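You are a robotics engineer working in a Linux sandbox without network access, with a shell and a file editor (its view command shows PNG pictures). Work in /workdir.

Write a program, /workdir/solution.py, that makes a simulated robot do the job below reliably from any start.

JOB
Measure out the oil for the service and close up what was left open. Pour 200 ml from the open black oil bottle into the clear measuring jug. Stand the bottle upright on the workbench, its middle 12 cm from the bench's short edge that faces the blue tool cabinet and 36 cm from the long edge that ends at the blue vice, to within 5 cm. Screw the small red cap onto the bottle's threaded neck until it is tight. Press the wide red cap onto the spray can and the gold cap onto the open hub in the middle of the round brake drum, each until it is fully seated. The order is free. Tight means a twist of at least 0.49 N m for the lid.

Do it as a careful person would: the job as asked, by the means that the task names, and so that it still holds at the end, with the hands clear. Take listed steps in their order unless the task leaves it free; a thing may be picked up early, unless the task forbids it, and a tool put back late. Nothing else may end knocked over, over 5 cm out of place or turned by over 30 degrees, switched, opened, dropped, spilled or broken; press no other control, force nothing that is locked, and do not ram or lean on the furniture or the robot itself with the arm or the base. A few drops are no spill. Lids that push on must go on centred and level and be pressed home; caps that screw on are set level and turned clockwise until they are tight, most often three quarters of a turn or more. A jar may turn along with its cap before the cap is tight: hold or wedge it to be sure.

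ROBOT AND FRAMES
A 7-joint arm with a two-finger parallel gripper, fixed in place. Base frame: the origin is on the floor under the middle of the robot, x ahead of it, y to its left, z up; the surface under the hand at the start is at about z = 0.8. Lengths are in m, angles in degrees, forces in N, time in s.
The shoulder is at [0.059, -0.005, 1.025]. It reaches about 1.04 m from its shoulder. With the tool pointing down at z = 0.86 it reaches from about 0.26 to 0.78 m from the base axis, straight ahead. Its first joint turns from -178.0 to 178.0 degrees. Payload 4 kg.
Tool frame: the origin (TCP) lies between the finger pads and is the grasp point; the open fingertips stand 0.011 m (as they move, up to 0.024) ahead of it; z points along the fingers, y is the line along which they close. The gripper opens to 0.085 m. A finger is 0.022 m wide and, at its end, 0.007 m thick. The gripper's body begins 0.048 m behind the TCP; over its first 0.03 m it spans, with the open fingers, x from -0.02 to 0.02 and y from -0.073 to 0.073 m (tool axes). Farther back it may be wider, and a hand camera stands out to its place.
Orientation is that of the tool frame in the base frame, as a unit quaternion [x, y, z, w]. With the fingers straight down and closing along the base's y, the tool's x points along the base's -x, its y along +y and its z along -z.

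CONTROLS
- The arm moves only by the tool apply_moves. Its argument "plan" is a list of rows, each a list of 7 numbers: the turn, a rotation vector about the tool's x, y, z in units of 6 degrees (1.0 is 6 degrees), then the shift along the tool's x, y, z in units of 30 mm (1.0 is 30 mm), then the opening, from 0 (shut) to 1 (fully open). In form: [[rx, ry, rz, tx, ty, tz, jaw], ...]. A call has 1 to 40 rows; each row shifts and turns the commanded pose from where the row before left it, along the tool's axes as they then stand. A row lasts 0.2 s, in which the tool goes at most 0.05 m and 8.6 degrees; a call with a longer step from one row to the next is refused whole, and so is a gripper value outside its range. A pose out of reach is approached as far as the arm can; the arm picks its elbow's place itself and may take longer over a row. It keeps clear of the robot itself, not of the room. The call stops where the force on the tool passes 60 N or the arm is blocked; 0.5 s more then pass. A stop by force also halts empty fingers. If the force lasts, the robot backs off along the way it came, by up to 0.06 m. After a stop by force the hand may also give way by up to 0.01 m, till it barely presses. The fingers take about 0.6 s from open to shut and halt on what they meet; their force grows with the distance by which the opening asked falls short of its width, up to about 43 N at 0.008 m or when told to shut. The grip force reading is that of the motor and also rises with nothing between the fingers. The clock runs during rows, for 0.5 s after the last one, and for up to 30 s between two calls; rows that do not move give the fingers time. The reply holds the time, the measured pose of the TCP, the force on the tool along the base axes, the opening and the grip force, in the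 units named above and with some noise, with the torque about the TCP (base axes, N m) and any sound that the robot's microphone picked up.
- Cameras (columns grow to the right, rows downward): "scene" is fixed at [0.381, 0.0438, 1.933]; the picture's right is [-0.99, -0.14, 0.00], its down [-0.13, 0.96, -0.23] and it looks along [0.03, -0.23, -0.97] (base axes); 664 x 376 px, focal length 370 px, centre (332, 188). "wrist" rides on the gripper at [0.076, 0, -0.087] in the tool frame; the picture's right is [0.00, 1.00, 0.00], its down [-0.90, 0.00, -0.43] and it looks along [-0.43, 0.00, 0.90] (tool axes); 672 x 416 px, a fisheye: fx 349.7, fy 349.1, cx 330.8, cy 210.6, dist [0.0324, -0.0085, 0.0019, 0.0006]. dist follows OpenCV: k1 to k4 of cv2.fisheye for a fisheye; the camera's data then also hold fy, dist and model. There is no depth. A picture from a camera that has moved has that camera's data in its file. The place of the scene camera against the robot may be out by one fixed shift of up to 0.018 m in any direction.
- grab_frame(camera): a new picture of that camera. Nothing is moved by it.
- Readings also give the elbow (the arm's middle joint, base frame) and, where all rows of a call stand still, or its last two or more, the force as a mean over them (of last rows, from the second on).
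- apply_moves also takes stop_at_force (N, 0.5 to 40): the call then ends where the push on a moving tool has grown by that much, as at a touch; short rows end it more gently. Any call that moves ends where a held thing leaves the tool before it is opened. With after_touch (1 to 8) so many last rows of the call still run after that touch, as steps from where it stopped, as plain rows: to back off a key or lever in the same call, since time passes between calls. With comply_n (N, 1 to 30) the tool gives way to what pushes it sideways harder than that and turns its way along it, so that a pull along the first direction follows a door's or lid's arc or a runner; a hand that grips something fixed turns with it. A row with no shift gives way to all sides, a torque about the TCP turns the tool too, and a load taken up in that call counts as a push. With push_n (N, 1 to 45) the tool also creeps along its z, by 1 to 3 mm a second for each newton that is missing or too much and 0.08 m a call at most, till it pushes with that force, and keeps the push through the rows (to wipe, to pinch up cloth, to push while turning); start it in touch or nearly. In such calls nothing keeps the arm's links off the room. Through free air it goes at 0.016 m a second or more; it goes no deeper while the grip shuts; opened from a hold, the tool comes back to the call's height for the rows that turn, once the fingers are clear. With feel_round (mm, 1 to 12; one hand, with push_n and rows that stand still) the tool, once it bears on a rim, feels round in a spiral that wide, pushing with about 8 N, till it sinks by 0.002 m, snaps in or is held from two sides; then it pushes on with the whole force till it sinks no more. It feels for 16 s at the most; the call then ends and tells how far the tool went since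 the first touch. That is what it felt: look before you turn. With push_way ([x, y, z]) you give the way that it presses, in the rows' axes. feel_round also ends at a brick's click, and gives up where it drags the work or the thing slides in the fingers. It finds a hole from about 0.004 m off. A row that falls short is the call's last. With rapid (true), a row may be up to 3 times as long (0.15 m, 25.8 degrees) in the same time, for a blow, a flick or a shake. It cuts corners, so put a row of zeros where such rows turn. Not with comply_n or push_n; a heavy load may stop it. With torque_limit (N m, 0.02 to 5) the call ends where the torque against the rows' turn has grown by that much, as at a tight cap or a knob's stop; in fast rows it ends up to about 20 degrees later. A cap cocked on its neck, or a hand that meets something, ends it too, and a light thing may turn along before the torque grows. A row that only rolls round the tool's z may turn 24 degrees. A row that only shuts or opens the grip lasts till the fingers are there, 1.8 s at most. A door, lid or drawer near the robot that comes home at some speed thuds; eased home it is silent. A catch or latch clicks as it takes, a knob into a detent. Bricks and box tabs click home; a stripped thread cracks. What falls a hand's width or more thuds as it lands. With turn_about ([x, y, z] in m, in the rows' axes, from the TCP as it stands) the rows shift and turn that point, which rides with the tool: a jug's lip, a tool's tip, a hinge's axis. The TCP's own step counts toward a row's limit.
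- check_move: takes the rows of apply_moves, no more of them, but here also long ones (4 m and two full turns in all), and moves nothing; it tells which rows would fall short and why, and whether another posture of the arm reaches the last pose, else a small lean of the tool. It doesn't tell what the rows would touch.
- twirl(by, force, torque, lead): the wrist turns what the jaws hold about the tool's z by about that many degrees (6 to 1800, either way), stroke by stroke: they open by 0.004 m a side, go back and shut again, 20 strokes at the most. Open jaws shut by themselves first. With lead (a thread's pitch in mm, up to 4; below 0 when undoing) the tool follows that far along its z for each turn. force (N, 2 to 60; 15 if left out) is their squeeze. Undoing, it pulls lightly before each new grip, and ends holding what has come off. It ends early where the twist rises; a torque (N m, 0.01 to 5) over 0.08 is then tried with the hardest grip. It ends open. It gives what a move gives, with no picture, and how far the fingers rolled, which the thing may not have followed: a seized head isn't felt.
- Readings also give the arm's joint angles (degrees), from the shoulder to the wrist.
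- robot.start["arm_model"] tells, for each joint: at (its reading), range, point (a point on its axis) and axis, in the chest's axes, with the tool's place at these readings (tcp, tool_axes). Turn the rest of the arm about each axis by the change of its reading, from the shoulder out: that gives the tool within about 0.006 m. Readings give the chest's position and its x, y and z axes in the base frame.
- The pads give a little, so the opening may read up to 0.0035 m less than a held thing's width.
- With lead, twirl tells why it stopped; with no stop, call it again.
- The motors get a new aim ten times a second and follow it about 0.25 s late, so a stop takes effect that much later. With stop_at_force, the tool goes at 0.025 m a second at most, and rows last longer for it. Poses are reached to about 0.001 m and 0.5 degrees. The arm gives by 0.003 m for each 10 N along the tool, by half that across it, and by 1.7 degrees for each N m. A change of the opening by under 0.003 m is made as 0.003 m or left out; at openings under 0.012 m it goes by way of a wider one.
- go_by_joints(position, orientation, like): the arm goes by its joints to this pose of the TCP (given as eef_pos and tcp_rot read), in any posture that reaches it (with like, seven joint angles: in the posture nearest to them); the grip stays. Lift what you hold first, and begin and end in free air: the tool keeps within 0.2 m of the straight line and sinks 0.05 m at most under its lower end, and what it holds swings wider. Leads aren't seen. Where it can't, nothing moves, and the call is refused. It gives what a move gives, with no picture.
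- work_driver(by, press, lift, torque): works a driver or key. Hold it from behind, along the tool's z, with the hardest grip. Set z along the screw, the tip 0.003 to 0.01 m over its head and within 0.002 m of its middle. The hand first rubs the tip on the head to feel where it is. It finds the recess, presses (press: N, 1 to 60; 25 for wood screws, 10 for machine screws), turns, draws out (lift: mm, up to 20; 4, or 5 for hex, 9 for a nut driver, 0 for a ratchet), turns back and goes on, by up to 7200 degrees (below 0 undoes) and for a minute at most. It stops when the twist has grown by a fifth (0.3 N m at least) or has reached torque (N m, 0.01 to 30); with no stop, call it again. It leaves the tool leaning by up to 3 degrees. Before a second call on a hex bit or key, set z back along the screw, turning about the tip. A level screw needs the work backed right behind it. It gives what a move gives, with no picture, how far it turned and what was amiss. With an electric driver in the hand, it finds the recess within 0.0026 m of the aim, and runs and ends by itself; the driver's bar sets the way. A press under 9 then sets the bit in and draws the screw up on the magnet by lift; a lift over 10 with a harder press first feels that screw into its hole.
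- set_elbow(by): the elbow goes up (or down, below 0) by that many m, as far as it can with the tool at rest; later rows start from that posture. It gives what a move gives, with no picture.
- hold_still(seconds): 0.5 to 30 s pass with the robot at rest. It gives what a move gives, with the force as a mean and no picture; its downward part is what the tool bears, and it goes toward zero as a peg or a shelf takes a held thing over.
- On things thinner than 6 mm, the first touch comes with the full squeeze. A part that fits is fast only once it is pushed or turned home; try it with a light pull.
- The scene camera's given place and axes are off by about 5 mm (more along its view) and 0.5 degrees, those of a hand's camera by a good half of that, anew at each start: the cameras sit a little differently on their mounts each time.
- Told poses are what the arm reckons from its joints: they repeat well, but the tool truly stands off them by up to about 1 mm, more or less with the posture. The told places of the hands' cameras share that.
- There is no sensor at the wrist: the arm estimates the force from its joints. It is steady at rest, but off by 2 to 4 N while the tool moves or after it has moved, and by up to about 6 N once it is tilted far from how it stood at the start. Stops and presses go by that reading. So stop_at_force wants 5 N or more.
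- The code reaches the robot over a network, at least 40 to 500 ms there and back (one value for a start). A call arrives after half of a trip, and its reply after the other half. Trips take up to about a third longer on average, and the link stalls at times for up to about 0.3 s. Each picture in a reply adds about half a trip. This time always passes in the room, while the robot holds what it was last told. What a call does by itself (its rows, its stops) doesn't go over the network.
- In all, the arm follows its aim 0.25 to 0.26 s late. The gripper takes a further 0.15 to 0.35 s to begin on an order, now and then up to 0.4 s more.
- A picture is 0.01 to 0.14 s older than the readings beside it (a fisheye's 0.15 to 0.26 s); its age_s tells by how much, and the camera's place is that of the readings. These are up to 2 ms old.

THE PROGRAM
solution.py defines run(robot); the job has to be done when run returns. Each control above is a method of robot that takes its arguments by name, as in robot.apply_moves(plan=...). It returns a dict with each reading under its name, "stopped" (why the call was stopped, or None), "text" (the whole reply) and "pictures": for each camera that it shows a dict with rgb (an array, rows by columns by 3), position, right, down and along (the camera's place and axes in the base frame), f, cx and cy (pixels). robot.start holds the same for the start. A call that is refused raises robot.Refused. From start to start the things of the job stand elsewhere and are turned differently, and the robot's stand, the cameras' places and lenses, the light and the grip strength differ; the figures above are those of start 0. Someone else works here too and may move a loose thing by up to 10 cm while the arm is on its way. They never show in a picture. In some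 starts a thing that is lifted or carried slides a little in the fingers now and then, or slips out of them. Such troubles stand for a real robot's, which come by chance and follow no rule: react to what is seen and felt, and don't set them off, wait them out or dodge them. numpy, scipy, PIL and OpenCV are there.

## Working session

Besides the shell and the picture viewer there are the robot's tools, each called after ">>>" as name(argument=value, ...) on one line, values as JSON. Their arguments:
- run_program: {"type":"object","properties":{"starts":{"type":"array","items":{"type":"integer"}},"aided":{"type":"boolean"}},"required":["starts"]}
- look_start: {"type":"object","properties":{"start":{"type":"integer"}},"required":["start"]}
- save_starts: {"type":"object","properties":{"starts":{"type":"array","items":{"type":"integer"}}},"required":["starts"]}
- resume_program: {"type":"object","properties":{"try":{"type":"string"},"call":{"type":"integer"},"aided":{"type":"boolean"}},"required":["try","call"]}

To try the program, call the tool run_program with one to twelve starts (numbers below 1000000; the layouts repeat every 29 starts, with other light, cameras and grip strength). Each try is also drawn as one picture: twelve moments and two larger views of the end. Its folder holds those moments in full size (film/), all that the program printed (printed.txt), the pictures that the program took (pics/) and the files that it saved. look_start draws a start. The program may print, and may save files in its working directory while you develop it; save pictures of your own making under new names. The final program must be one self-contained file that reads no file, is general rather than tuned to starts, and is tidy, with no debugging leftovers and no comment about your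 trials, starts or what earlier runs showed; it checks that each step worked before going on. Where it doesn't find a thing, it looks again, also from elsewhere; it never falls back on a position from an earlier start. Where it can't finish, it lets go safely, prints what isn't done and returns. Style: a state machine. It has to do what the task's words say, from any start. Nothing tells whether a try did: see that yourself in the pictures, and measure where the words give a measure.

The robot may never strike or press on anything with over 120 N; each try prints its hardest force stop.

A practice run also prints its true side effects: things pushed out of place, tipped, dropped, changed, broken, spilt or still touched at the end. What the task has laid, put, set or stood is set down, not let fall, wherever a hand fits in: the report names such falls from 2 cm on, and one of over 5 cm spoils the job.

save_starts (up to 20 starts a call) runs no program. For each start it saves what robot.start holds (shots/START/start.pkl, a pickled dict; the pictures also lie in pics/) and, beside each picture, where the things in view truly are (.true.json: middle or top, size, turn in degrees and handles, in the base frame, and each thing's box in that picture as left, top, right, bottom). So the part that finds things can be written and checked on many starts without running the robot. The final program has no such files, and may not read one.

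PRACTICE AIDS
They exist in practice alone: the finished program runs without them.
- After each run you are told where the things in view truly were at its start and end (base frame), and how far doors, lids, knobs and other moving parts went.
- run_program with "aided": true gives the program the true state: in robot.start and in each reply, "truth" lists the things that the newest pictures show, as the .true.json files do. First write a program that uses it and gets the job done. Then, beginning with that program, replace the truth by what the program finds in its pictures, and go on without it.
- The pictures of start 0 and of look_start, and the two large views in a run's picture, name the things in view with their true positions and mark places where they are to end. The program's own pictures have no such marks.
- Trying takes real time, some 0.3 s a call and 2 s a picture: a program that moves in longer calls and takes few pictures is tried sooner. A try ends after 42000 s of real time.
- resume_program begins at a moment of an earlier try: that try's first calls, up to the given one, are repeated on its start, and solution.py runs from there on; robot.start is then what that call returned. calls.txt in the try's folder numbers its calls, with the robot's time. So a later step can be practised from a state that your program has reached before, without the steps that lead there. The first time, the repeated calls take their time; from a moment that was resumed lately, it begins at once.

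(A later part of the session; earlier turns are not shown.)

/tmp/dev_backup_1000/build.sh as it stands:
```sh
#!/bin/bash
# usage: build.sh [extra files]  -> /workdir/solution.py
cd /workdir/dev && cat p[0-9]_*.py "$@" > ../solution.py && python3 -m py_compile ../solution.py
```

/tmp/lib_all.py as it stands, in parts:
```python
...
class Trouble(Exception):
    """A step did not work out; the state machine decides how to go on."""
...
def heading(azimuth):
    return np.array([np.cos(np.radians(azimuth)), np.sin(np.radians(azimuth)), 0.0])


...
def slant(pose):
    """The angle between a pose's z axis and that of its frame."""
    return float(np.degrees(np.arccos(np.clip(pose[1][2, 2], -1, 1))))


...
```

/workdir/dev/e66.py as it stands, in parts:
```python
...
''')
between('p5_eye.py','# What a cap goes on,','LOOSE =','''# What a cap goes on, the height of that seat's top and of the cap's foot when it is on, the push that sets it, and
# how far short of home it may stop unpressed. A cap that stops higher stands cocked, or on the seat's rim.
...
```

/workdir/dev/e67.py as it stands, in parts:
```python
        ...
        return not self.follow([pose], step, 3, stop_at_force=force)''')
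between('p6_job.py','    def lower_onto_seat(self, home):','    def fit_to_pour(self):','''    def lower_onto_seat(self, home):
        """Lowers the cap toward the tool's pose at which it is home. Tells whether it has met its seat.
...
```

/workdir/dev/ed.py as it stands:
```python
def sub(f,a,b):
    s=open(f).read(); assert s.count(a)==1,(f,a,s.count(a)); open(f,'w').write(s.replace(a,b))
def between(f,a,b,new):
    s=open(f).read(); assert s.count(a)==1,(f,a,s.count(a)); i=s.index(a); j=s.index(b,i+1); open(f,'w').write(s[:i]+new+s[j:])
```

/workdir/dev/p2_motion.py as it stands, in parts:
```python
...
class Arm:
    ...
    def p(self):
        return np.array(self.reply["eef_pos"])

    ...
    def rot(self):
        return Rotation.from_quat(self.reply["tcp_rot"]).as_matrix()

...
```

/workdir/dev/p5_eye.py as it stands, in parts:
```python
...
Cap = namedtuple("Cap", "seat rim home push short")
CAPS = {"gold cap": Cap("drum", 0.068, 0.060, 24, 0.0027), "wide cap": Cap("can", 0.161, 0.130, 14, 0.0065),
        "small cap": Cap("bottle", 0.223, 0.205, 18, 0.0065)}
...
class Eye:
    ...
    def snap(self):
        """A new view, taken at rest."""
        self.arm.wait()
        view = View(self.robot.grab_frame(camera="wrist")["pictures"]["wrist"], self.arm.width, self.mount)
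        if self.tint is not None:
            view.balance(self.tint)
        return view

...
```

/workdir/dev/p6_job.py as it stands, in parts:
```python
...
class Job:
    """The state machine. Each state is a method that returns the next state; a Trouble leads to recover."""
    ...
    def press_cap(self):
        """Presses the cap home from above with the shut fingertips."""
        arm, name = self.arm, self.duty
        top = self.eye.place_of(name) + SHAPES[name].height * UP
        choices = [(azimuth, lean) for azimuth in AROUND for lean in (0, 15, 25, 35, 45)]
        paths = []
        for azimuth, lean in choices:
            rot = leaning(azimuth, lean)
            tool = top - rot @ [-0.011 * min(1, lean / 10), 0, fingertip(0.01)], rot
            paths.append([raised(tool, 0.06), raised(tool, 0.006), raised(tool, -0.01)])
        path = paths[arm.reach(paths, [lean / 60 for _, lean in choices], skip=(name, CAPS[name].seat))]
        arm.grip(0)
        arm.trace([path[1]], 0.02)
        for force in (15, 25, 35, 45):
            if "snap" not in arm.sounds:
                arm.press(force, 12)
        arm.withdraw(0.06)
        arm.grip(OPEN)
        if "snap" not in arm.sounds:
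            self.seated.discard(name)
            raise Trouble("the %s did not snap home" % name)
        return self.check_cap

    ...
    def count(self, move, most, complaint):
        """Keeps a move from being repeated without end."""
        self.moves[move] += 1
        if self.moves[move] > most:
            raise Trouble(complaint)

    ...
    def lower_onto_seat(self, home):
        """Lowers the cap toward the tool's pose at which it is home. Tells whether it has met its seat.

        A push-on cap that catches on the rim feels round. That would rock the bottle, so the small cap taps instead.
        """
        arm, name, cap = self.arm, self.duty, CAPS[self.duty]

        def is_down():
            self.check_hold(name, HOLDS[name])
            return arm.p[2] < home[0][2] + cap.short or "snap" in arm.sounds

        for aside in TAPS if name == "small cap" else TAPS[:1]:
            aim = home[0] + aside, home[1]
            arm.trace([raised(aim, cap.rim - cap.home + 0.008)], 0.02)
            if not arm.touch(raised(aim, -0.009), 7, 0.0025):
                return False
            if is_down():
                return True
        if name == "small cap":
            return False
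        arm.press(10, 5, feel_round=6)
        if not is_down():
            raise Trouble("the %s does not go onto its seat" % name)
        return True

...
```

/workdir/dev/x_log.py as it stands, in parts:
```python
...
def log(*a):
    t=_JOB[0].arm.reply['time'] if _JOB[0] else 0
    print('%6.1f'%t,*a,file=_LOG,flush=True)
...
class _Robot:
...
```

>>> run_program(starts=[604,2,13,300,5], aided=true)

```text
start 604: the program ran to its end; ended at 833 s after 469 calls; force stops 0; side effects: none; picture: runs/055_start604/film.png
truly, at the start (base frame, m): motor oil bottle middle [0.366, 0.453, 0.911], turned 7.0 degrees; measuring jug middle [0.557, 0.437, 0.872], turned 167.0 degrees; workbench top top [0.6, 0.38, 0.8], turned 180.0 degrees; penetrating oil can middle [0.798, 0.398, 0.881], turned 86.0 degrees; brake drum middle [0.719, -0.003, 0.834], turned -87.0 degrees; vice jaw middle [0.29, -0.05, 0.87], slid to -0.0 (shut 0.0, open 0.08); vice screw bar middle [0.215, -0.05, 0.846], turned to -0.0 degrees (shut 0.0, open 200.0); lid middle [0.48, 0.06, 0.811], turned 180.0 degrees; spark plug middle [0.54, 0.17, 0.843], turned -166.0 degrees; grease cap middle [0.58, -0.06, 0.815], turned 180.0 degrees
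truly, at the end (base frame, m): motor oil bottle middle [0.366, 0.454, 0.911], turned -29.0 degrees; measuring jug middle [0.557, 0.437, 0.872], turned 167.0 degrees; workbench top top [0.6, 0.38, 0.8], turned 180.0 degrees; penetrating oil can middle [0.799, 0.395, 0.881], turned 86.0 degrees; brake drum middle [0.719, -0.003, 0.834], turned -87.0 degrees; lid middle [0.799, 0.395, 0.953], turned 178.0 degrees; lid middle [0.366, 0.454, 1.016], turned 10.0 degrees; spark plug middle [0.54, 0.17, 0.843], turned -166.0 degrees; thick extension bar middle [0.872, 0.322, 0.807], turned -168.0 degrees; steel parts dish middle [0.77, 0.53, 0.821], turned 180.0 degrees; mower cylinder head middle [0.54, 0.17, 0.818], turned -166.0 degrees
truly, parts that move: vice jaw slides from 0 (shut) to 80 (open) mm: -0 at the start, -0 to -0 on the way, -0 at the end; vice screw bar turns from 0 (shut) to 200 (open) degrees: -0 at the start, -0 to -0 on the way, -0 at the end; first side latch turns from 0 (shut) to 80 (open) degrees: 55 at the start, 55 to 55 on the way, 55 at the end
press_cap: the wide cap did not snap home
press_cap: the wide cap did not snap home
press_cap: the wide cap did not snap home
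press_cap: the wide cap did not snap home

start 2: the program ran to its end; ended at 511 s after 271 calls; force stops 0; side effects: none; picture: runs/055_start2/film.png
truly, at the start (base frame, m): motor oil bottle middle [0.395, -0.037, 0.911], turned 42.0 degrees; measuring jug middle [0.611, 0.045, 0.872], turned -62.0 degrees; workbench top top [0.693, -0.156, 0.8], turned 135.0 degrees; penetrating oil can middle [0.785, -0.091, 0.881], turned 143.0 degrees; brake drum middle [0.59, -0.559, 0.834], turned 124.0 degrees; vice jaw middle [0.169, -0.24, 0.87], slid to -0.0 (shut 0.0, open 0.08); vice screw bar middle [0.117, -0.187, 0.846], turned to -0.0 degrees (shut 0.0, open 200.0); lid middle [0.382, -0.297, 0.811], turned 135.0 degrees; grease cap middle [0.368, -0.453, 0.815], turned 135.0 degrees; spark plug middle [0.502, -0.262, 0.843], turned 149.0 degrees; mower cylinder head middle [0.502, -0.262, 0.818], turned 149.0 degrees
truly, at the end (base frame, m): motor oil bottle middle [0.398, -0.045, 0.911], turned 4.0 degrees; measuring jug middle [0.611, 0.045, 0.872], turned -62.0 degrees; workbench top top [0.693, -0.156, 0.8], turned 135.0 degrees; penetrating oil can middle [0.783, -0.09, 0.881], turned 145.0 degrees; brake drum middle [0.59, -0.559, 0.834], turned 124.0 degrees; lid middle [0.398, -0.045, 1.016], turned -68.0 degrees; spark plug middle [0.502, -0.262, 0.843], turned 149.0 degrees; vice jaw middle [0.169, -0.24, 0.87], slid to -0.0 (shut 0.0, open 0.08); mower cylinder head middle [0.502, -0.262, 0.818], turned 149.0 degrees; lid middle [0.783, -0.09, 0.953], turned 162.0 degrees; vice screw bar middle [0.117, -0.187, 0.846], turned to -0.0 degrees (shut 0.0, open 200.0)
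truly, parts that move: vice jaw slides from 0 (shut) to 80 (open) mm: -0 at the start, -0 to -0 on the way, -0 at the end; vice screw bar turns from 0 (shut) to 200 (open) degrees: -0 at the start, -0 to -0 on the way, -0 at the end; first side latch turns from 0 (shut) to 80 (open) degrees: 55 at the start, 55 to 55 on the way, 55 at the end
set_cap: the small cap does not find its seat

start 13: the program ran to its end; ended at 472 s after 288 calls; force stops 0; side effects: none; picture: runs/055_start13/film.png
truly, at the start (base frame, m): motor oil bottle middle [0.454, 0.113, 0.911], turned 89.0 degrees; measuring jug middle [0.663, 0.249, 0.872], turned 51.0 degrees; workbench top top [0.7, 0.18, 0.8], turned 180.0 degrees; penetrating oil can middle [0.86, 0.123, 0.881], turned -113.0 degrees; brake drum middle [0.879, -0.184, 0.834], turned 78.0 degrees; spark plug middle [0.64, -0.03, 0.843], turned -166.0 degrees; mower cylinder head middle [0.64, -0.03, 0.818], turned -166.0 degrees
truly, at the end (base frame, m): motor oil bottle middle [0.465, 0.113, 0.911], turned 55.0 degrees; measuring jug middle [0.663, 0.249, 0.872], turned 51.0 degrees; workbench top top [0.7, 0.18, 0.8], turned 180.0 degrees; penetrating oil can middle [0.856, 0.122, 0.881], turned -113.0 degrees; brake drum middle [0.879, -0.184, 0.834], turned 78.0 degrees; lid middle [0.465, 0.113, 1.016], turned 123.0 degrees; spark plug middle [0.64, -0.03, 0.843], turned -166.0 degrees; mower cylinder head middle [0.64, -0.03, 0.818], turned -166.0 degrees; lid middle [0.856, 0.122, 0.953], turned -173.0 degrees
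truly, parts that move: vice jaw slides from 0 (shut) to 80 (open) mm: -0 at the start, -0 to -0 on the way, -0 at the end; vice screw bar turns from 0 (shut) to 200 (open) degrees: -0 at the start, -0 to -0 on the way, -0 at the end; first side latch turns from 0 (shut) to 80 (open) degrees: 55 at the start, 55 to 55 on the way, 55 at the end
set_cap: the small cap does not find its seat

start 300: the program ran to its end; ended at 1047 s after 598 calls; force stops 0; side effects: none; picture: runs/055_start300/film.png
truly, at the start (base frame, m): motor oil bottle middle [0.53, -0.061, 0.911], turned -132.0 degrees; measuring jug middle [0.569, -0.258, 0.872], turned 135.0 degrees; workbench top top [0.622, -0.297, 0.8], turned 135.0 degrees; penetrating oil can middle [0.661, -0.373, 0.881], turned 111.0 degrees; brake drum middle [0.482, -0.654, 0.834], turned -135.0 degrees; spark plug middle [0.431, -0.403, 0.843], turned 149.0 degrees; mower cylinder head middle [0.431, -0.403, 0.818], turned 149.0 degrees; lid middle [0.311, -0.438, 0.811], turned 135.0 degrees; vice jaw middle [0.099, -0.382, 0.87], slid to -0.0 (shut 0.0, open 0.08)
truly, at the end (base frame, m): motor oil bottle middle [0.553, -0.069, 0.911], turned -171.0 degrees; measuring jug middle [0.569, -0.258, 0.872], turned 135.0 degrees; workbench top top [0.622, -0.297, 0.8], turned 135.0 degrees; penetrating oil can middle [0.66, -0.372, 0.881], turned 110.0 degrees; brake drum middle [0.482, -0.654, 0.834], turned -135.0 degrees; lid middle [0.655, -0.368, 0.954], turned 148.0 degrees; lid middle [0.553, -0.069, 1.016], turned 44.0 degrees; steel parts dish middle [0.849, -0.311, 0.821], turned 135.0 degrees; spark plug middle [0.431, -0.403, 0.843], turned 149.0 degrees; mower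 cylinder head middle [0.431, -0.403, 0.818], turned 149.0 degrees; shop rag middle [0.773, 0.028, 0.801], its own corners [[0.97, 0.052, 0.802], [0.767, 0.214, 0.802], [0.596, 0.01, 0.801], [0.799, -0.152, 0.803]], 100% lying open; thick extension bar middle [0.773, -0.53, 0.807], turned 147.0 degrees
truly, parts that move: vice jaw slides from 0 (shut) to 80 (open) mm: -0 at the start, -0 to -0 on the way, -0 at the end; vice screw bar turns from 0 (shut) to 200 (open) degrees: -0 at the start, -0 to -0 on the way, -0 at the end; first side latch turns from 0 (shut) to 80 (open) degrees: 55 at the start, 55 to 55 on the way, 55 at the end
press_cap: the wide cap did not snap home
set_cap: the small cap does not find its seat
press_cap: the wide cap did not snap home
press_cap: the wide cap did not snap home
press_cap: the wide cap did not snap home
press_cap: the wide cap did not snap home
Not done: the wide cap is not pressed home on the spray can

start 5: the program ran to its end; ended at 442 s after 280 calls; force stops 0; side effects: none; picture: runs/055_start5/film.png
truly, at the start (base frame, m): motor oil bottle middle [0.385, 0.242, 0.911], turned 179.0 degrees; measuring jug middle [0.389, 0.429, 0.872], turned 12.0 degrees; workbench top top [0.55, 0.33, 0.8], turned 180.0 degrees; penetrating oil can middle [0.615, 0.167, 0.881], turned -99.0 degrees; brake drum middle [0.76, -0.098, 0.834], turned -86.0 degrees; lid middle [0.43, 0.01, 0.811], turned 180.0 degrees; spark plug middle [0.49, 0.12, 0.843], turned -166.0 degrees; vice jaw middle [0.24, -0.1, 0.87], slid to -0.0 (shut 0.0, open 0.08); mower cylinder head middle [0.49, 0.12, 0.818], turned -166.0 degrees; vice screw bar middle [0.165, -0.1, 0.846], turned to -0.0 degrees (shut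 0.0, open 200.0); grease cap middle [0.53, -0.11, 0.815], turned 180.0 degrees
truly, at the end (base frame, m): motor oil bottle middle [0.394, 0.237, 0.911], turned 140.0 degrees; measuring jug middle [0.389, 0.429, 0.872], turned 12.0 degrees; workbench top top [0.55, 0.33, 0.8], turned 180.0 degrees; penetrating oil can middle [0.616, 0.165, 0.881], turned -98.0 degrees; brake drum middle [0.76, -0.098, 0.834], turned -86.0 degrees; lid middle [0.394, 0.237, 1.016], turned 159.0 degrees; lid middle [0.616, 0.165, 0.953], turned 175.0 degrees; spark plug middle [0.49, 0.12, 0.843], turned -166.0 degrees; mower cylinder head middle [0.49, 0.12, 0.818], turned -166.0 degrees
truly, parts that move: vice jaw slides from 0 (shut) to 80 (open) mm: -0 at the start, -0 to -0 on the way, -0 at the end; vice screw bar turns from 0 (shut) to 200 (open) degrees: -0 at the start, -0 to -0 on the way, -0 at the end; first side latch turns from 0 (shut) to 80 (open) degrees: 55 at the start, 55 to 55 on the way, 55 at the end; second front latch turns from 0 (shut) to 80 (open) degrees: 55 at the start, 55 to 55 on the way, 55 at the end
set_cap: the small cap does not find its seat
```

```bash
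cd /workdir; for s in 604 2 13 300 5; do echo == $s; grep -E "EXP|TROUBLE|MOVED|end:|snap" runs/055_start$s/log.txt | cut -c1-190; done
```

```text
== 604
  80.5   EXP gold cap offset 0.0 at 319 -> True, 3 calls z-home 0.1 true tilt 0 true z 0.877 off [0. 0.] seat tilt 0 w 0.0495 lean 3 
  97.5   EXP gold cap offset 1.5 at 110 -> True, 3 calls z-home -0.6 true tilt 0 true z 0.877 off [0. 1.] seat tilt 0 w 0.0495 lean 3 
 113.0   EXP gold cap offset 2.5 at 347 -> True, 3 calls z-home -1.1 true tilt 0 true z 0.877 off [0. 0.] seat tilt 0 w 0.0495 lean 2 
 120.1   EXP gold cap offset 3.0 at 177 -> True, 2 calls z-home -1.0 true tilt 0 true z 0.877 off [-1.  0.] seat tilt 0 w 0.0495 lean 2 
 120.1    #60 apply_moves {'push_n': 24} [0.7175, -0.0033, 0.8912] F [1.6, -1.4, 24.1] w 0.0495 heard: snap
 160.3   EXP wide cap offset 0.0 at 357 -> True, 2 calls z-home 2.0 true tilt 1 true z 0.954 off [0. 0.] seat tilt 0 w 0.0648 lean 33 
 170.6   EXP wide cap offset 2.0 at 333 -> True, 2 calls z-home 1.9 true tilt 0 true z 0.954 off [-1. -0.] seat tilt 0 w 0.0648 lean 33 
 181.0   EXP wide cap offset 3.0 at 264 -> True, 2 calls z-home 2.2 true tilt 1 true z 0.955 off [-3. -0.] seat tilt 0 w 0.0648 lean 33 
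 214.8 TROUBLE the wide cap did not snap home
 315.3   EXP small cap offset 0.0 at 84 -> True, 2 calls z-home 3.1 true tilt 0 true z 1.019 off [1. 0.] seat tilt 0 w 0.0396 lean 2 
 322.9   EXP small cap offset 1.0 at 2 -> True, 2 calls z-home 3.2 true tilt 0 true z 1.019 off [0. 0.] seat tilt 0 w 0.0396 lean 2 
 333.2   EXP small cap offset 1.5 at 3 -> True, 4 calls z-home 3.1 true tilt 0 true z 1.019 off [0. 0.] seat tilt 0 w 0.0396 lean 2 
 333.2    MOVED bottle [0.369, 0.453, 0.912] (t=333.2) -> [0.37, 0.445, 0.913] yaw 7.0 tilt 5
 334.5    MOVED bottle [0.37, 0.445, 0.913] (t=333.2) -> [0.366, 0.459, 0.912] yaw 14.0 tilt 0
 391.0   EXP small cap offset 2.0 at 89 -> False, 38 calls z-home 18.0 true tilt 0 true z 1.034 off [-1. -6.] seat tilt 0 w 0.0393 lean 2 
 411.8   EXP small cap offset 0.0 at 0 -> True, 8 calls z-home 3.0 true tilt 0 true z 1.019 off [1. 0.] seat tilt 0 w 0.0393 lean 4 
 411.8    MOVED bottle [0.367, 0.46, 0.912] (t=411.8) -> [0.367, 0.455, 0.912] yaw -29.0 tilt 1
 461.9 TROUBLE the wide cap did not snap home
 556.2 TROUBLE the wide cap did not snap home
 639.5    MOVED wide cap [0.801, 0.397, 0.955] (t=635.9) -> [0.817, 0.405, 0.952] yaw -166.0 tilt 29
 643.2 TROUBLE the wide cap did not snap home
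 799.7   EXP wide cap offset 0.0 at 0 -> True, 2 calls z-home 2.8 true tilt 4 true z 0.956 off [1. 0.] seat tilt 0 w 0.0648 lean 32 
 820.8    #462 apply_moves {'push_n': 25} [0.7911, 0.39, 1.0009] F [3.0, 2.0, 24.4] w 0.0 heard: snap
 833.2 end: calls 469 real 884 s todo [] failures {'wide cap': 8}
== 2
  75.5   EXP gold cap offset 0.0 at 216 -> True, 2 calls z-home 1.1 true tilt 0 true z 0.877 off [-1.  0.] seat tilt 0 w 0.0496 lean 26 
  82.3    #41 apply_moves {'push_n': 10, 'feel_round': 6} [0.5909, -0.5592, 0.8961] F [-0.8, 0.1, 2.2] w 0.0496 the tool went since the first touch: [0.0, 0.0018, -0.008]|heard: snap|stopped
  90.6   EXP gold cap offset 1.5 at 262 -> True, 3 calls z-home -0.3 true tilt 0 true z 0.875 off [0. 0.] seat tilt 0 w 0.0496 lean 26 heard: snap
 139.3   EXP wide cap offset 0.0 at 99 -> True, 2 calls z-home 1.1 true tilt 1 true z 0.955 off [ 1. -0.] seat tilt 0 w 0.0653 lean 14 
 150.8   EXP wide cap offset 2.0 at 237 -> True, 2 calls z-home 1.4 true tilt 1 true z 0.955 off [0. 2.] seat tilt 1 w 0.0653 lean 14 
 161.9   EXP wide cap offset 3.0 at 202 -> True, 2 calls z-home -0.9 true tilt 0 true z 0.954 off [-1.  0.] seat tilt 0 w 0.0648 lean 14 
 184.4    #91 apply_moves {'push_n': 15} [0.7807, -0.0899, 1.002] F [2.0, 0.2, 14.5] w 0.0 heard: snap
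 238.5   EXP small cap offset 0.0 at 94 -> True, 2 calls z-home 3.6 true tilt 0 true z 1.019 off [ 1. -1.] seat tilt 0 w 0.0396 lean 2 
 238.5    MOVED bottle [0.395, -0.038, 0.912] (t=238.5) -> [0.402, -0.045, 0.913] yaw 43.0 tilt 4
 240.6    MOVED bottle [0.402, -0.045, 0.913] (t=238.5) -> [0.397, -0.04, 0.911] yaw 43.0 tilt 0
 307.0   EXP small cap offset 1.0 at 107 -> False, 38 calls z-home 17.6 true tilt 1 true z 1.034 off [2. 2.] seat tilt 0 w 0.0389 lean 1 
 322.2   EXP small cap offset 1.5 at 293 -> True, 2 calls z-home 3.3 true tilt 1 true z 1.019 off [1. 1.] seat tilt 1 w 0.0389 lean 2 
 389.1   EXP small cap offset 2.0 at 33 -> False, 38 calls z-home 18.7 true tilt 1 true z 1.034 off [-1.  4.] seat tilt 0 w 0.0389 lean 2 
 392.6 TROUBLE the small cap does not find its seat
 492.1   EXP small cap offset 0.0 at 0 -> True, 2 calls z-home 0.0 true tilt 0 true z 1.019 off [1. 0.] seat tilt 0 w 0.0389 lean 1 
 510.4 end: calls 271 real 594 s todo [] failures {'small cap': 1}
== 13
  65.7   EXP gold cap offset 0.0 at 28 -> True, 2 calls z-home 1.2 true tilt 0 true z 0.877 off [-1.  0.] seat tilt 0 w 0.0496 lean 35 
  73.1   EXP gold cap offset 1.5 at 341 -> True, 2 calls z-home 1.3 true tilt 0 true z 0.877 off [0. 0.] seat tilt 0 w 0.0496 lean 34 
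  78.2    #48 apply_moves {'push_n': 10, 'feel_round': 6} [0.8738, -0.1838, 0.8985] F [1.2, -2.1, 1.0] w 0.0492 the tool went since the first touch: [0.0018, 0.0016, -0.0089]|heard: snap|sto
  86.6   EXP gold cap offset 2.5 at 221 -> True, 3 calls z-home 2.2 true tilt 0 true z 0.875 off [0. 0.] seat tilt 0 w 0.0492 lean 35 heard: snap
 130.4   EXP wide cap offset 0.0 at 328 -> True, 2 calls z-home 2.2 true tilt 2 true z 0.955 off [ 1. -0.] seat tilt 0 w 0.0652 lean 32 
 140.3   EXP wide cap offset 2.0 at 355 -> True, 2 calls z-home 2.3 true tilt 2 true z 0.955 off [3. 1.] seat tilt 0 w 0.0652 lean 32 
 150.8   EXP wide cap offset 3.0 at 103 -> True, 2 calls z-home 2.2 true tilt 2 true z 0.955 off [ 3. -3.] seat tilt 0 w 0.0652 lean 33 
 171.1    #100 apply_moves {'push_n': 25} [0.8469, 0.1186, 1.0006] F [4.5, 0.6, 23.7] w 0.0 heard: snap
 215.6   EXP small cap offset 0.0 at 311 -> True, 2 calls z-home 2.2 true tilt 1 true z 1.019 off [ 2. -1.] seat tilt 1 w 0.0391 lean 2 
 215.6    MOVED bottle [0.455, 0.113, 0.912] (t=215.6) -> [0.463, 0.113, 0.913] yaw 89.0 tilt 4
 217.1    MOVED bottle [0.463, 0.113, 0.913] (t=215.6) -> [0.455, 0.117, 0.911] yaw 99.0 tilt 0
 277.6   EXP small cap offset 1.0 at 308 -> False, 38 calls z-home 15.2 true tilt 1 true z 1.038 off [-2. -6.] seat tilt 0 w 0.0388 lean 2 
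 295.8   EXP small cap offset 1.5 at 292 -> True, 6 calls z-home 2.5 true tilt 0 true z 1.019 off [-0. -1.] seat tilt 0 w 0.0388 lean 2 
 295.8    MOVED bottle [0.456, 0.117, 0.912] (t=295.8) -> [0.462, 0.119, 0.912] yaw 100.0 tilt 1
 352.4   EXP small cap offset 2.0 at 94 -> False, 38 calls z-home 17.7 true tilt 1 true z 1.034 off [ 5. -2.] seat tilt 0 w 0.0388 lean 2 
 354.9 TROUBLE the small cap does not find its seat
 456.4   EXP small cap offset 0.0 at 0 -> True, 2 calls z-home 2.5 true tilt 0 true z 1.019 off [0. 0.] seat tilt 0 w 0.0391 lean 2 
 456.4    MOVED bottle [0.461, 0.12, 0.912] (t=456.4) -> [0.463, 0.114, 0.912] yaw 55.0 tilt 1
 472.3 end: calls 288 real 637 s todo [] failures {'small cap': 1}
== 300
  66.3   EXP gold cap offset 0.0 at 271 -> True, 2 calls z-home 1.5 true tilt 0 true z 0.877 off [0. 0.] seat tilt 0 w 0.0497 lean 25 
  80.0   EXP gold cap offset 1.5 at 299 -> True, 3 calls z-home 1.2 true tilt 0 true z 0.877 off [-1.  1.] seat tilt 0 w 0.0497 lean 25 
  93.6   EXP gold cap offset 2.5 at 172 -> True, 3 calls z-home 0.5 true tilt 0 true z 0.877 off [0. 0.] seat tilt 0 w 0.0497 lean 25 
 109.3   EXP gold cap offset 3.0 at 250 -> True, 3 calls z-home 0.4 true tilt 0 true z 0.877 off [-1.  1.] seat tilt 0 w 0.0497 lean 26 
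 129.8    #69 apply_moves {'push_n': 25} [0.4791, -0.6522, 0.9175] F [2.7, -2.2, 24.9] w 0.0 heard: snap
 172.6   EXP wide cap offset 0.0 at 186 -> True, 2 calls z-home 6.3 true tilt 6 true z 0.957 off [-3. -0.] seat tilt 0 w 0.0647 lean 24 
 181.6   EXP wide cap offset 2.0 at 200 -> True, 2 calls z-home 6.4 true tilt 6 true z 0.957 off [-3.  2.] seat tilt 0 w 0.0647 lean 24 
 190.6   EXP wide cap offset 3.0 at 108 -> True, 2 calls z-home 4.4 true tilt 5 true z 0.955 off [-5. -2.] seat tilt 0 w 0.0647 lean 24 
 226.2 TROUBLE the wide cap did not snap home
 331.1   EXP small cap offset 0.0 at 241 -> True, 2 calls z-home 3.0 true tilt 0 true z 1.019 off [0. 0.] seat tilt 0 w 0.0393 lean 1 
 331.1    MOVED bottle [0.53, -0.06, 0.912] (t=331.1) -> [0.539, -0.064, 0.913] yaw -132.0 tilt 2
 332.6    MOVED bottle [0.539, -0.064, 0.913] (t=331.1) -> [0.539, -0.06, 0.912] yaw -132.0 tilt 0
 387.5   EXP small cap offset 1.0 at 202 -> False, 38 calls z-home 16.2 true tilt 1 true z 1.034 off [ 3. -8.] seat tilt 0 w 0.0387 lean 2 
 415.8   EXP small cap offset 1.5 at 137 -> True, 14 calls z-home 3.4 true tilt 1 true z 1.019 off [0. 0.] seat tilt 1 w 0.0387 lean 2 
 415.8    MOVED bottle [0.538, -0.059, 0.912] (t=415.8) -> [0.552, -0.068, 0.911] yaw -132.0 tilt 0
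 471.2   EXP small cap offset 2.0 at 91 -> False, 38 calls z-home 18.2 true tilt 1 true z 1.034 off [15. -2.] seat tilt 0 w 0.0387 lean 3 
 473.7 TROUBLE the small cap does not find its seat
 601.2   EXP small cap offset 0.0 at 0 -> True, 2 calls z-home 2.8 true tilt 1 true z 1.019 off [0. 0.] seat tilt 0 w 0.0387 lean 1 
 653.2 TROUBLE the wide cap did not snap home
 747.5 TROUBLE the wide cap did not snap home
 854.8 TROUBLE the wide cap did not snap home
 964.8 TROUBLE the wide cap did not snap home
1047.2 end: calls 598 real 1075 s todo ['wide cap'] failures {'wide cap': 10, 'small cap': 1}
== 5
  67.8   EXP gold cap offset 0.0 at 19 -> True, 2 calls z-home -0.4 true tilt 0 true z 0.877 off [0. 0.] seat tilt 0 w 0.0496 lean 16 
  73.3    #41 apply_moves {'push_n': 10, 'feel_round': 6} [0.7611, -0.0988, 0.895] F [-0.5, -0.8, 0.1] w 0.0496 the tool went since the first touch: [-0.0002, 0.0003, -0.0048]|heard: snap|st
  78.9   EXP gold cap offset 1.5 at 138 -> True, 3 calls z-home -1.9 true tilt 0 true z 0.875 off [0. 0.] seat tilt 0 w 0.0496 lean 16 heard: snap
 122.8   EXP wide cap offset 0.0 at 18 -> True, 2 calls z-home 0.7 true tilt 1 true z 0.954 off [0. 0.] seat tilt 0 w 0.0648 lean 1 
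 131.3   EXP wide cap offset 2.0 at 360 -> True, 2 calls z-home 0.2 true tilt 1 true z 0.954 off [0. 0.] seat tilt 0 w 0.0648 lean 1 
 140.1   EXP wide cap offset 3.0 at 235 -> True, 2 calls z-home 1.1 true tilt 0 true z 0.955 off [-2. -0.] seat tilt 1 w 0.0648 lean 1 
 161.8    #94 apply_moves {'push_n': 25} [0.6126, 0.1633, 0.9988] F [1.3, -1.0, 25.7] w 0.0 heard: snap
 204.6   EXP small cap offset 0.0 at 290 -> True, 2 calls z-home 2.1 true tilt 0 true z 1.019 off [-0.  1.] seat tilt 0 w 0.0391 lean 1 
 204.6    MOVED bottle [0.385, 0.24, 0.912] (t=204.6) -> [0.388, 0.232, 0.912] yaw 176.0 tilt 0
 260.6   EXP small cap offset 1.0 at 291 -> False, 38 calls z-home 17.6 true tilt 0 true z 1.034 off [1. 7.] seat tilt 0 w 0.0389 lean 2 
 275.5   EXP small cap offset 1.5 at 186 -> True, 4 calls z-home 2.2 true tilt 0 true z 1.019 off [0. 0.] seat tilt 0 w 0.0391 lean 3 
 275.5    MOVED bottle [0.388, 0.231, 0.912] (t=275.5) -> [0.392, 0.236, 0.912] yaw 177.0 tilt 0
 331.1   EXP small cap offset 2.0 at 103 -> False, 38 calls z-home 17.9 true tilt 1 true z 1.034 off [ 3. -4.] seat tilt 0 w 0.0391 lean 3 
 333.4 TROUBLE the small cap does not find its seat
 425.5   EXP small cap offset 0.0 at 0 -> True, 6 calls z-home 1.8 true tilt 0 true z 1.019 off [-0.  1.] seat tilt 0 w 0.0396 lean 1 
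 441.7 end: calls 280 real 538 s todo [] failures {'small cap': 1}
```

```bash
cd /workdir; for r in 055_start300 041_start300 055_start604 055_start13; do echo == $r; awk '/ take_cap wide/{p=1} / (take_cap small|take_bottle|recover)/{if(p)exit} p' runs/$r/log.txt | cut -c1-170; done
```

```text
== 055_start300
 140.8 #75 take_cap wide cap (real 171)
 143.9   v16 spot wide cap moved 0.6 q [1.25 1.25 1.25 1.08 0.07] tilt 0 err [-0.2 -1.8] true tilt 0
 149.0   v17 spot wide cap moved 0.8 q [1.36 1.36 0.1  0.18 0.1 ] tilt 0 err [-0.7 -1.2] true tilt 0
 157.3      take ['wide cap'] -> 55 w 0.0603 12.1 z 0.8841 lean 25
 157.3 #85 set_cap wide cap (real 184)
 163.4   v18 refit wide cap [ 1.3  0.1 -1.4] 1.4 w 0.0603 err [ 0.   1.5 -2.4] tilt 4 model 1.7
 163.4   v18 spot can moved 0.2 q [0.64 0.64 0.15 0.16 0.1 ] tilt 0 err [-0.4 -0.2] true tilt 0
 167.3    #92 apply_moves {'stop_at_force': 7} [0.6619, -0.3739, 0.969] F [0.6, -1.9, 3.0] w 0.0647 stopped in row 17: the force on the tool changed by as much as was ask
 172.6   EXP wide cap offset 0.0 at 186 -> True, 2 calls z-home 6.3 true tilt 6 true z 0.957 off [-3. -0.] seat tilt 0 w 0.0647 lean 24 
 176.0    #98 apply_moves {'stop_at_force': 7} [0.6595, -0.3755, 0.9691] F [1.1, -2.1, 2.6] w 0.0647 stopped in row 18: the force on the tool changed by as much as was as
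 181.6   EXP wide cap offset 2.0 at 200 -> True, 2 calls z-home 6.4 true tilt 6 true z 0.957 off [-3.  2.] seat tilt 0 w 0.0647 lean 24 
 184.9    #104 apply_moves {'stop_at_force': 7} [0.6611, -0.371, 0.9671] F [2.1, -1.2, 1.1] w 0.0647 stopped in row 19: the force on the tool changed by as much as was as
 190.6   EXP wide cap offset 3.0 at 108 -> True, 2 calls z-home 4.4 true tilt 5 true z 0.955 off [-5. -2.] seat tilt 0 w 0.0647 lean 24 
 190.6    #107 apply_moves {'push_n': 14} [0.6597, -0.3704, 0.9669] F [4.6, -2.1, 12.5] w 0.0647 
 197.6 #110 check_cap wide cap (real 234)
 201.4   v22 spot wide cap moved 4.5 q [1.21 0.51 0.47 0.15 0.44] tilt 0 err [ 0.7 -1.2] true tilt 5
 201.4 #113 press_cap wide cap (real 237)
 209.2    #117 apply_moves {'push_n': 15} [0.6602, -0.3706, 1.0034] F [2.3, -3.2, 14.7] w 0.0 
 212.3    #118 apply_moves {'push_n': 25} [0.6596, -0.3703, 1.0031] F [3.7, -5.0, 24.0] w 0.0 
 215.4    #119 apply_moves {'push_n': 35} [0.6587, -0.3699, 1.0032] F [5.6, -5.6, 34.0] w 0.0 
 218.5    #120 apply_moves {'push_n': 45} [0.6587, -0.37, 1.0036] F [0.3, -1.9, 4.6] w 0.0 stopped in row 12: the arm was blocked; the commanded pose is now the measured 
 226.2 TROUBLE the wide cap did not snap home
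== 041_start300
 104.2 #52 take_cap wide cap (real 373)
 107.9   v12 spot wide cap moved 1.1 q [1.25 1.25 0.18 0.08 0.13] tilt 0 [ 0.6286 -0.5459  0.8   ]
 113.6   v13 spot wide cap moved 0.8 q [1.35 1.35 0.09 0.18 0.02] tilt 0 [ 0.6284 -0.5451  0.8   ]
 123.1      take ['wide cap'] -> 55 w 0.0603 12.8 z 0.8825 lean 25
 123.1 #62 set_cap wide cap (real 393)
 129.2   v14 refit wide cap [ 1.   0.6 -0.9] 1.3 w 0.0603
 129.2   v14 spot can moved 0.2 q [0.66 0.66 0.15 0.15 0.08] tilt 0 [ 0.6606 -0.3733  0.8   ]
 135.6    #70 apply_moves {'push_n': 14} [0.6616, -0.3738, 0.9631] F [1.4, -0.7, 13.5] w 0.0653 
 143.0 #73 check_cap wide cap (real 420)
 146.8   v15 spot wide cap moved 0.4 q [1.32 0.49 0.48 0.14 0.45] tilt 0 [ 0.6603 -0.373   0.93  ]
 146.8 #76 press_cap wide cap (real 425)
 156.2    #80 apply_moves {'push_n': 15} [0.6617, -0.3741, 1.0021] F [2.9, -2.9, 14.7] w 0.0 heard: snap
 164.2 #83 check_cap wide cap (real 441)
 169.0   v16 spot wide cap moved 0.4 q [1.36 0.49 0.48 0.12 0.35] tilt 0 [ 0.6601 -0.3727  0.93  ]
 169.0 #86 choose wide cap (real 446)
== 055_start604
 132.3 #66 take_cap wide cap (real 165)
 135.4   v15 spot wide cap moved 0.7 q [1.32 1.32 0.1  0.22 0.21] tilt 0 err [ 0.6 -1.2] true tilt 0
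 139.6   v16 spot wide cap moved 0.6 q [1.36 1.36 0.05 0.06 0.11] tilt 0 err [ 0.1 -1.3] true tilt 0
 147.7      take ['wide cap'] -> 84 w 0.0597 16.6 z 0.8839 lean 35
 147.7 #76 set_cap wide cap (real 177)
 151.0   v17 refit wide cap [ 1.4  0.8 -0.5] 1.7 w 0.0597 err [-0.5  0.4 -1.3] tilt 0 model 1.7
 151.0   v17 spot can moved 0.5 q [0.79 0.79 0.18 0.19 0.1 ] tilt 0 err [ 0.2 -1. ] true tilt 0
 154.5    #82 apply_moves {'stop_at_force': 7} [0.797, 0.3974, 0.9653] F [0.2, -0.5, 3.9] w 0.0648 stopped in row 19: the force on the tool changed by as much as was aske
 160.3   EXP wide cap offset 0.0 at 357 -> True, 2 calls z-home 2.0 true tilt 1 true z 0.954 off [0. 0.] seat tilt 0 w 0.0648 lean 33 
 164.9    #88 apply_moves {'stop_at_force': 7} [0.7989, 0.3961, 0.9652] F [-0.9, -0.2, 2.4] w 0.0648 stopped in row 19: the force on the tool changed by as much as was as
 170.6   EXP wide cap offset 2.0 at 333 -> True, 2 calls z-home 1.9 true tilt 0 true z 0.954 off [-1. -0.] seat tilt 0 w 0.0648 lean 33 
 175.3    #94 apply_moves {'stop_at_force': 7} [0.7963, 0.3946, 0.9655] F [-0.5, -1.5, 2.7] w 0.0648 stopped in row 19: the force on the tool changed by as much as was as
 181.0   EXP wide cap offset 3.0 at 264 -> True, 2 calls z-home 2.2 true tilt 1 true z 0.955 off [-3. -0.] seat tilt 0 w 0.0648 lean 33 
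 181.0    #97 apply_moves {'push_n': 14} [0.7943, 0.3942, 0.9653] F [1.8, -0.2, 14.1] w 0.0648 
 188.7 #100 check_cap wide cap (real 227)
 192.1   v21 spot wide cap moved 8.5 q [1.31 0.55 0.69 0.46 0.44] tilt 0 err [ 0.2 -0.2] true tilt 7
 192.1 #103 press_cap wide cap (real 230)
 197.8    #107 apply_moves {'push_n': 15} [0.7989, 0.3966, 1.003] F [-0.2, -0.6, 15.1] w 0.0 
 200.9    #108 apply_moves {'push_n': 25} [0.7982, 0.3963, 1.0028] F [2.9, 1.3, 24.6] w 0.0 
 203.9    #109 apply_moves {'push_n': 35} [0.7973, 0.396, 1.0029] F [-1.1, -1.0, 2.8] w 0.0 stopped in row 12: the arm was blocked; the commanded pose is now the measured
 207.6    #110 apply_moves {'push_n': 45} [0.7956, 0.395, 1.0022] F [-1.4, -0.8, 5.4] w 0.0 stopped in row 12: the arm was blocked; the commanded pose is now the measured
 214.8 TROUBLE the wide cap did not snap home
== 055_start13
  97.3 #57 take_cap wide cap (real 114)
 101.3   v14 spot wide cap moved 0.4 q [1.24 1.24 0.13 0.12 0.15] tilt 0 err [-0.7 -0.9] true tilt 0
 107.5   v15 spot wide cap moved 0.3 q [1.32 1.32 0.04 0.04 0.29] tilt 0 err [-0.6 -1.2] true tilt 0
 116.0      take ['wide cap'] -> 85 w 0.0608 13.5 z 0.8842 lean 35
 116.0 #67 set_cap wide cap (real 130)
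 121.2   v16 refit wide cap [ 1.5  0.1 -0.2] 2.4 w 0.0608 err [ 0.1  0.2 -1.4] tilt 0 model 2.6
 121.2   v16 spot can moved 0.1 q [0.79 0.79 0.17 0.07 0.07] tilt 0 err [-0.8 -0.9] true tilt 0
 124.4    #74 apply_moves {'stop_at_force': 7} [0.857, 0.1213, 0.9655] F [-0.3, -0.3, 2.9] w 0.0652 stopped in row 20: the force on the tool changed by as much as was ask
 130.4   EXP wide cap offset 0.0 at 328 -> True, 2 calls z-home 2.2 true tilt 2 true z 0.955 off [ 1. -0.] seat tilt 0 w 0.0652 lean 32 
 134.6    #80 apply_moves {'stop_at_force': 7} [0.8582, 0.1203, 0.9656] F [0.7, -1.7, 0.6] w 0.0652 stopped in row 19: the force on the tool changed by as much as was ask
 140.3   EXP wide cap offset 2.0 at 355 -> True, 2 calls z-home 2.3 true tilt 2 true z 0.955 off [3. 1.] seat tilt 0 w 0.0652 lean 32 
 145.1    #86 apply_moves {'stop_at_force': 7} [0.856, 0.1233, 0.9655] F [1.1, -1.9, 2.3] w 0.0652 stopped in row 19: the force on the tool changed by as much as was aske
 150.8   EXP wide cap offset 3.0 at 103 -> True, 2 calls z-home 2.2 true tilt 2 true z 0.955 off [ 3. -3.] seat tilt 0 w 0.0652 lean 33 
 150.8    #89 apply_moves {'push_n': 14} [0.8544, 0.1224, 0.9646] F [0.5, -2.5, 13.0] w 0.0652 
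 158.5 #92 check_cap wide cap (real 178)
 162.7   v20 spot wide cap moved 3.5 q [1.19 0.4  0.4  0.15 0.31] tilt 0 err [-0.2 -0.7] true tilt 0
 162.7 #95 press_cap wide cap (real 182)
 168.0    #99 apply_moves {'push_n': 15} [0.8477, 0.1191, 1.0018] F [2.5, -2.3, 15.3] w 0.0 
 171.1    #100 apply_moves {'push_n': 25} [0.8469, 0.1186, 1.0006] F [4.5, 0.6, 23.7] w 0.0 heard: snap
 175.7    SHORT [ -3.7  -0.1 -30.4] 2.9 [6.1, 46.0, -1.1, 50.1, -5.4, 49.1, 10.6] 10.6]|elbow: [0.3619, 0.0269, 1.317]|joints allow a turn about the tool's z of: [200.0, 
 178.2 #103 check_cap wide cap (real 196)
 181.2   v21 spot wide cap moved 0.4 q [1.24 0.47 0.46 0.19 0.29] tilt 0 err [-0.6 -0.9] true tilt 0
 181.2 #106 choose wide cap (real 199)
```

```bash
cd /workdir/dev; export OMP_NUM_THREADS=1; cat > e68.py <<'EOF'
from ed import *
sub('p6_job.py','''        A push-on cap that catches on the rim feels round. That would rock the bottle, so the small cap taps instead.
''','''        On the hub's rim the gold cap feels round. That would rock the bottle, so the small cap taps about instead.
''')
sub('p6_job.py','''        arm.press(10, 5, feel_round=6)
        if not is_down():
            raise Trouble("the %s does not go onto its seat" % name)
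''','''        if name == "gold cap":
            arm.press(10, 5, feel_round=6)
        if not is_down():
            raise Trouble("the %s does not go onto its seat" % name)
''')
sub('p6_job.py','''        if "snap" not in arm.sounds:
            self.seated.discard(name)
            raise Trouble("the %s did not snap home" % name)
        return self.check_cap
''','''        if "snap" in arm.sounds:
            return self.check_cap
        self.seated.discard(name)
        self.count("take off " + name, 4, "the %s does not snap home" % name)
        return self.fetch_cap
''')
sub('p6_job.py','''        """Presses the cap home from above with the shut fingertips."""''','''        """Presses the cap home from above with the shut fingertips. One that won't go is taken off, to be set anew."""''')
sub('p5_eye.py','0.130, 14, 0.0065)','0.130, 14, 0.004)')
EOF
python3 e68.py
cat > exp20.py <<'EOF'
def run(robot):
    job=_JOB[0]=Job(_Robot(robot)); arm,eye=job.arm,job.eye
    st=int(os.getcwd().split('start')[-1]); rng=np.random.default_rng(st+1)
    job.todo=['gold cap','wide cap']
    def report(tag,home):
        name=job.duty; cap=CAPS[name]
        z=arm.p[2]-home[0][2]; eye.snap(); T=_TRUTH[0]
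        if name in T and cap.seat in T: log('  EXP',name,tag,'z-home %.1f'%(1e3*z),'true tilt',T[name]['tilt'],'true z %.3f'%T[name]['centre'][2],'off',(1e3*(np.array(T[name]['centre'])-T[cap.seat]['centre'])[:2]@arm.rot[:2,:2]).round(0),'seat tilt',T[cap.seat]['tilt'],'w',arm.width,'lean %.0f'%(180-slant(arm.pose)),arm.sounds)
        else: log('  EXP',name,tag,'z-home %.1f'%(1e3*z),'not in truth',list(T))
    OFFS={'gold cap':[(0,0)],'wide cap':[(4,rng.uniform(0,360))]}
    real=Job.lower_onto_seat
    def lower(home):
        name=job.duty; offs=OFFS[name]
        r,a=offs.pop(0) if offs else (0,0); n=job.robot.n
        h=home[0]+1e-3*r*heading(a),home[1]
        try: ok=real(job,h)
        except Trouble: report('offset %.1f at %.0f -> TROUBLE, %d calls'%(r,a,job.robot.n-n),h); raise
        report('offset %.1f at %.0f -> %s, %d calls'%(r,a,ok,job.robot.n-n),h)
        return ok
    job.lower_onto_seat=lower
    press=arm.press
    def weak(force,rows,**o):
        if job.duty=='gold cap' and not job.moves['take off gold cap'] and not o: return press(3,2)
        press(force,rows,**o)
    arm.press=weak
    try: job.run()
    finally: log('end: calls',job.robot.n,'real %.0f s'%(time.time()-_T0),'todo',job.todo,'failures',dict(job.failures))
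EOF
./build.sh x_log.py exp20.py
```

```text
(no output)
```

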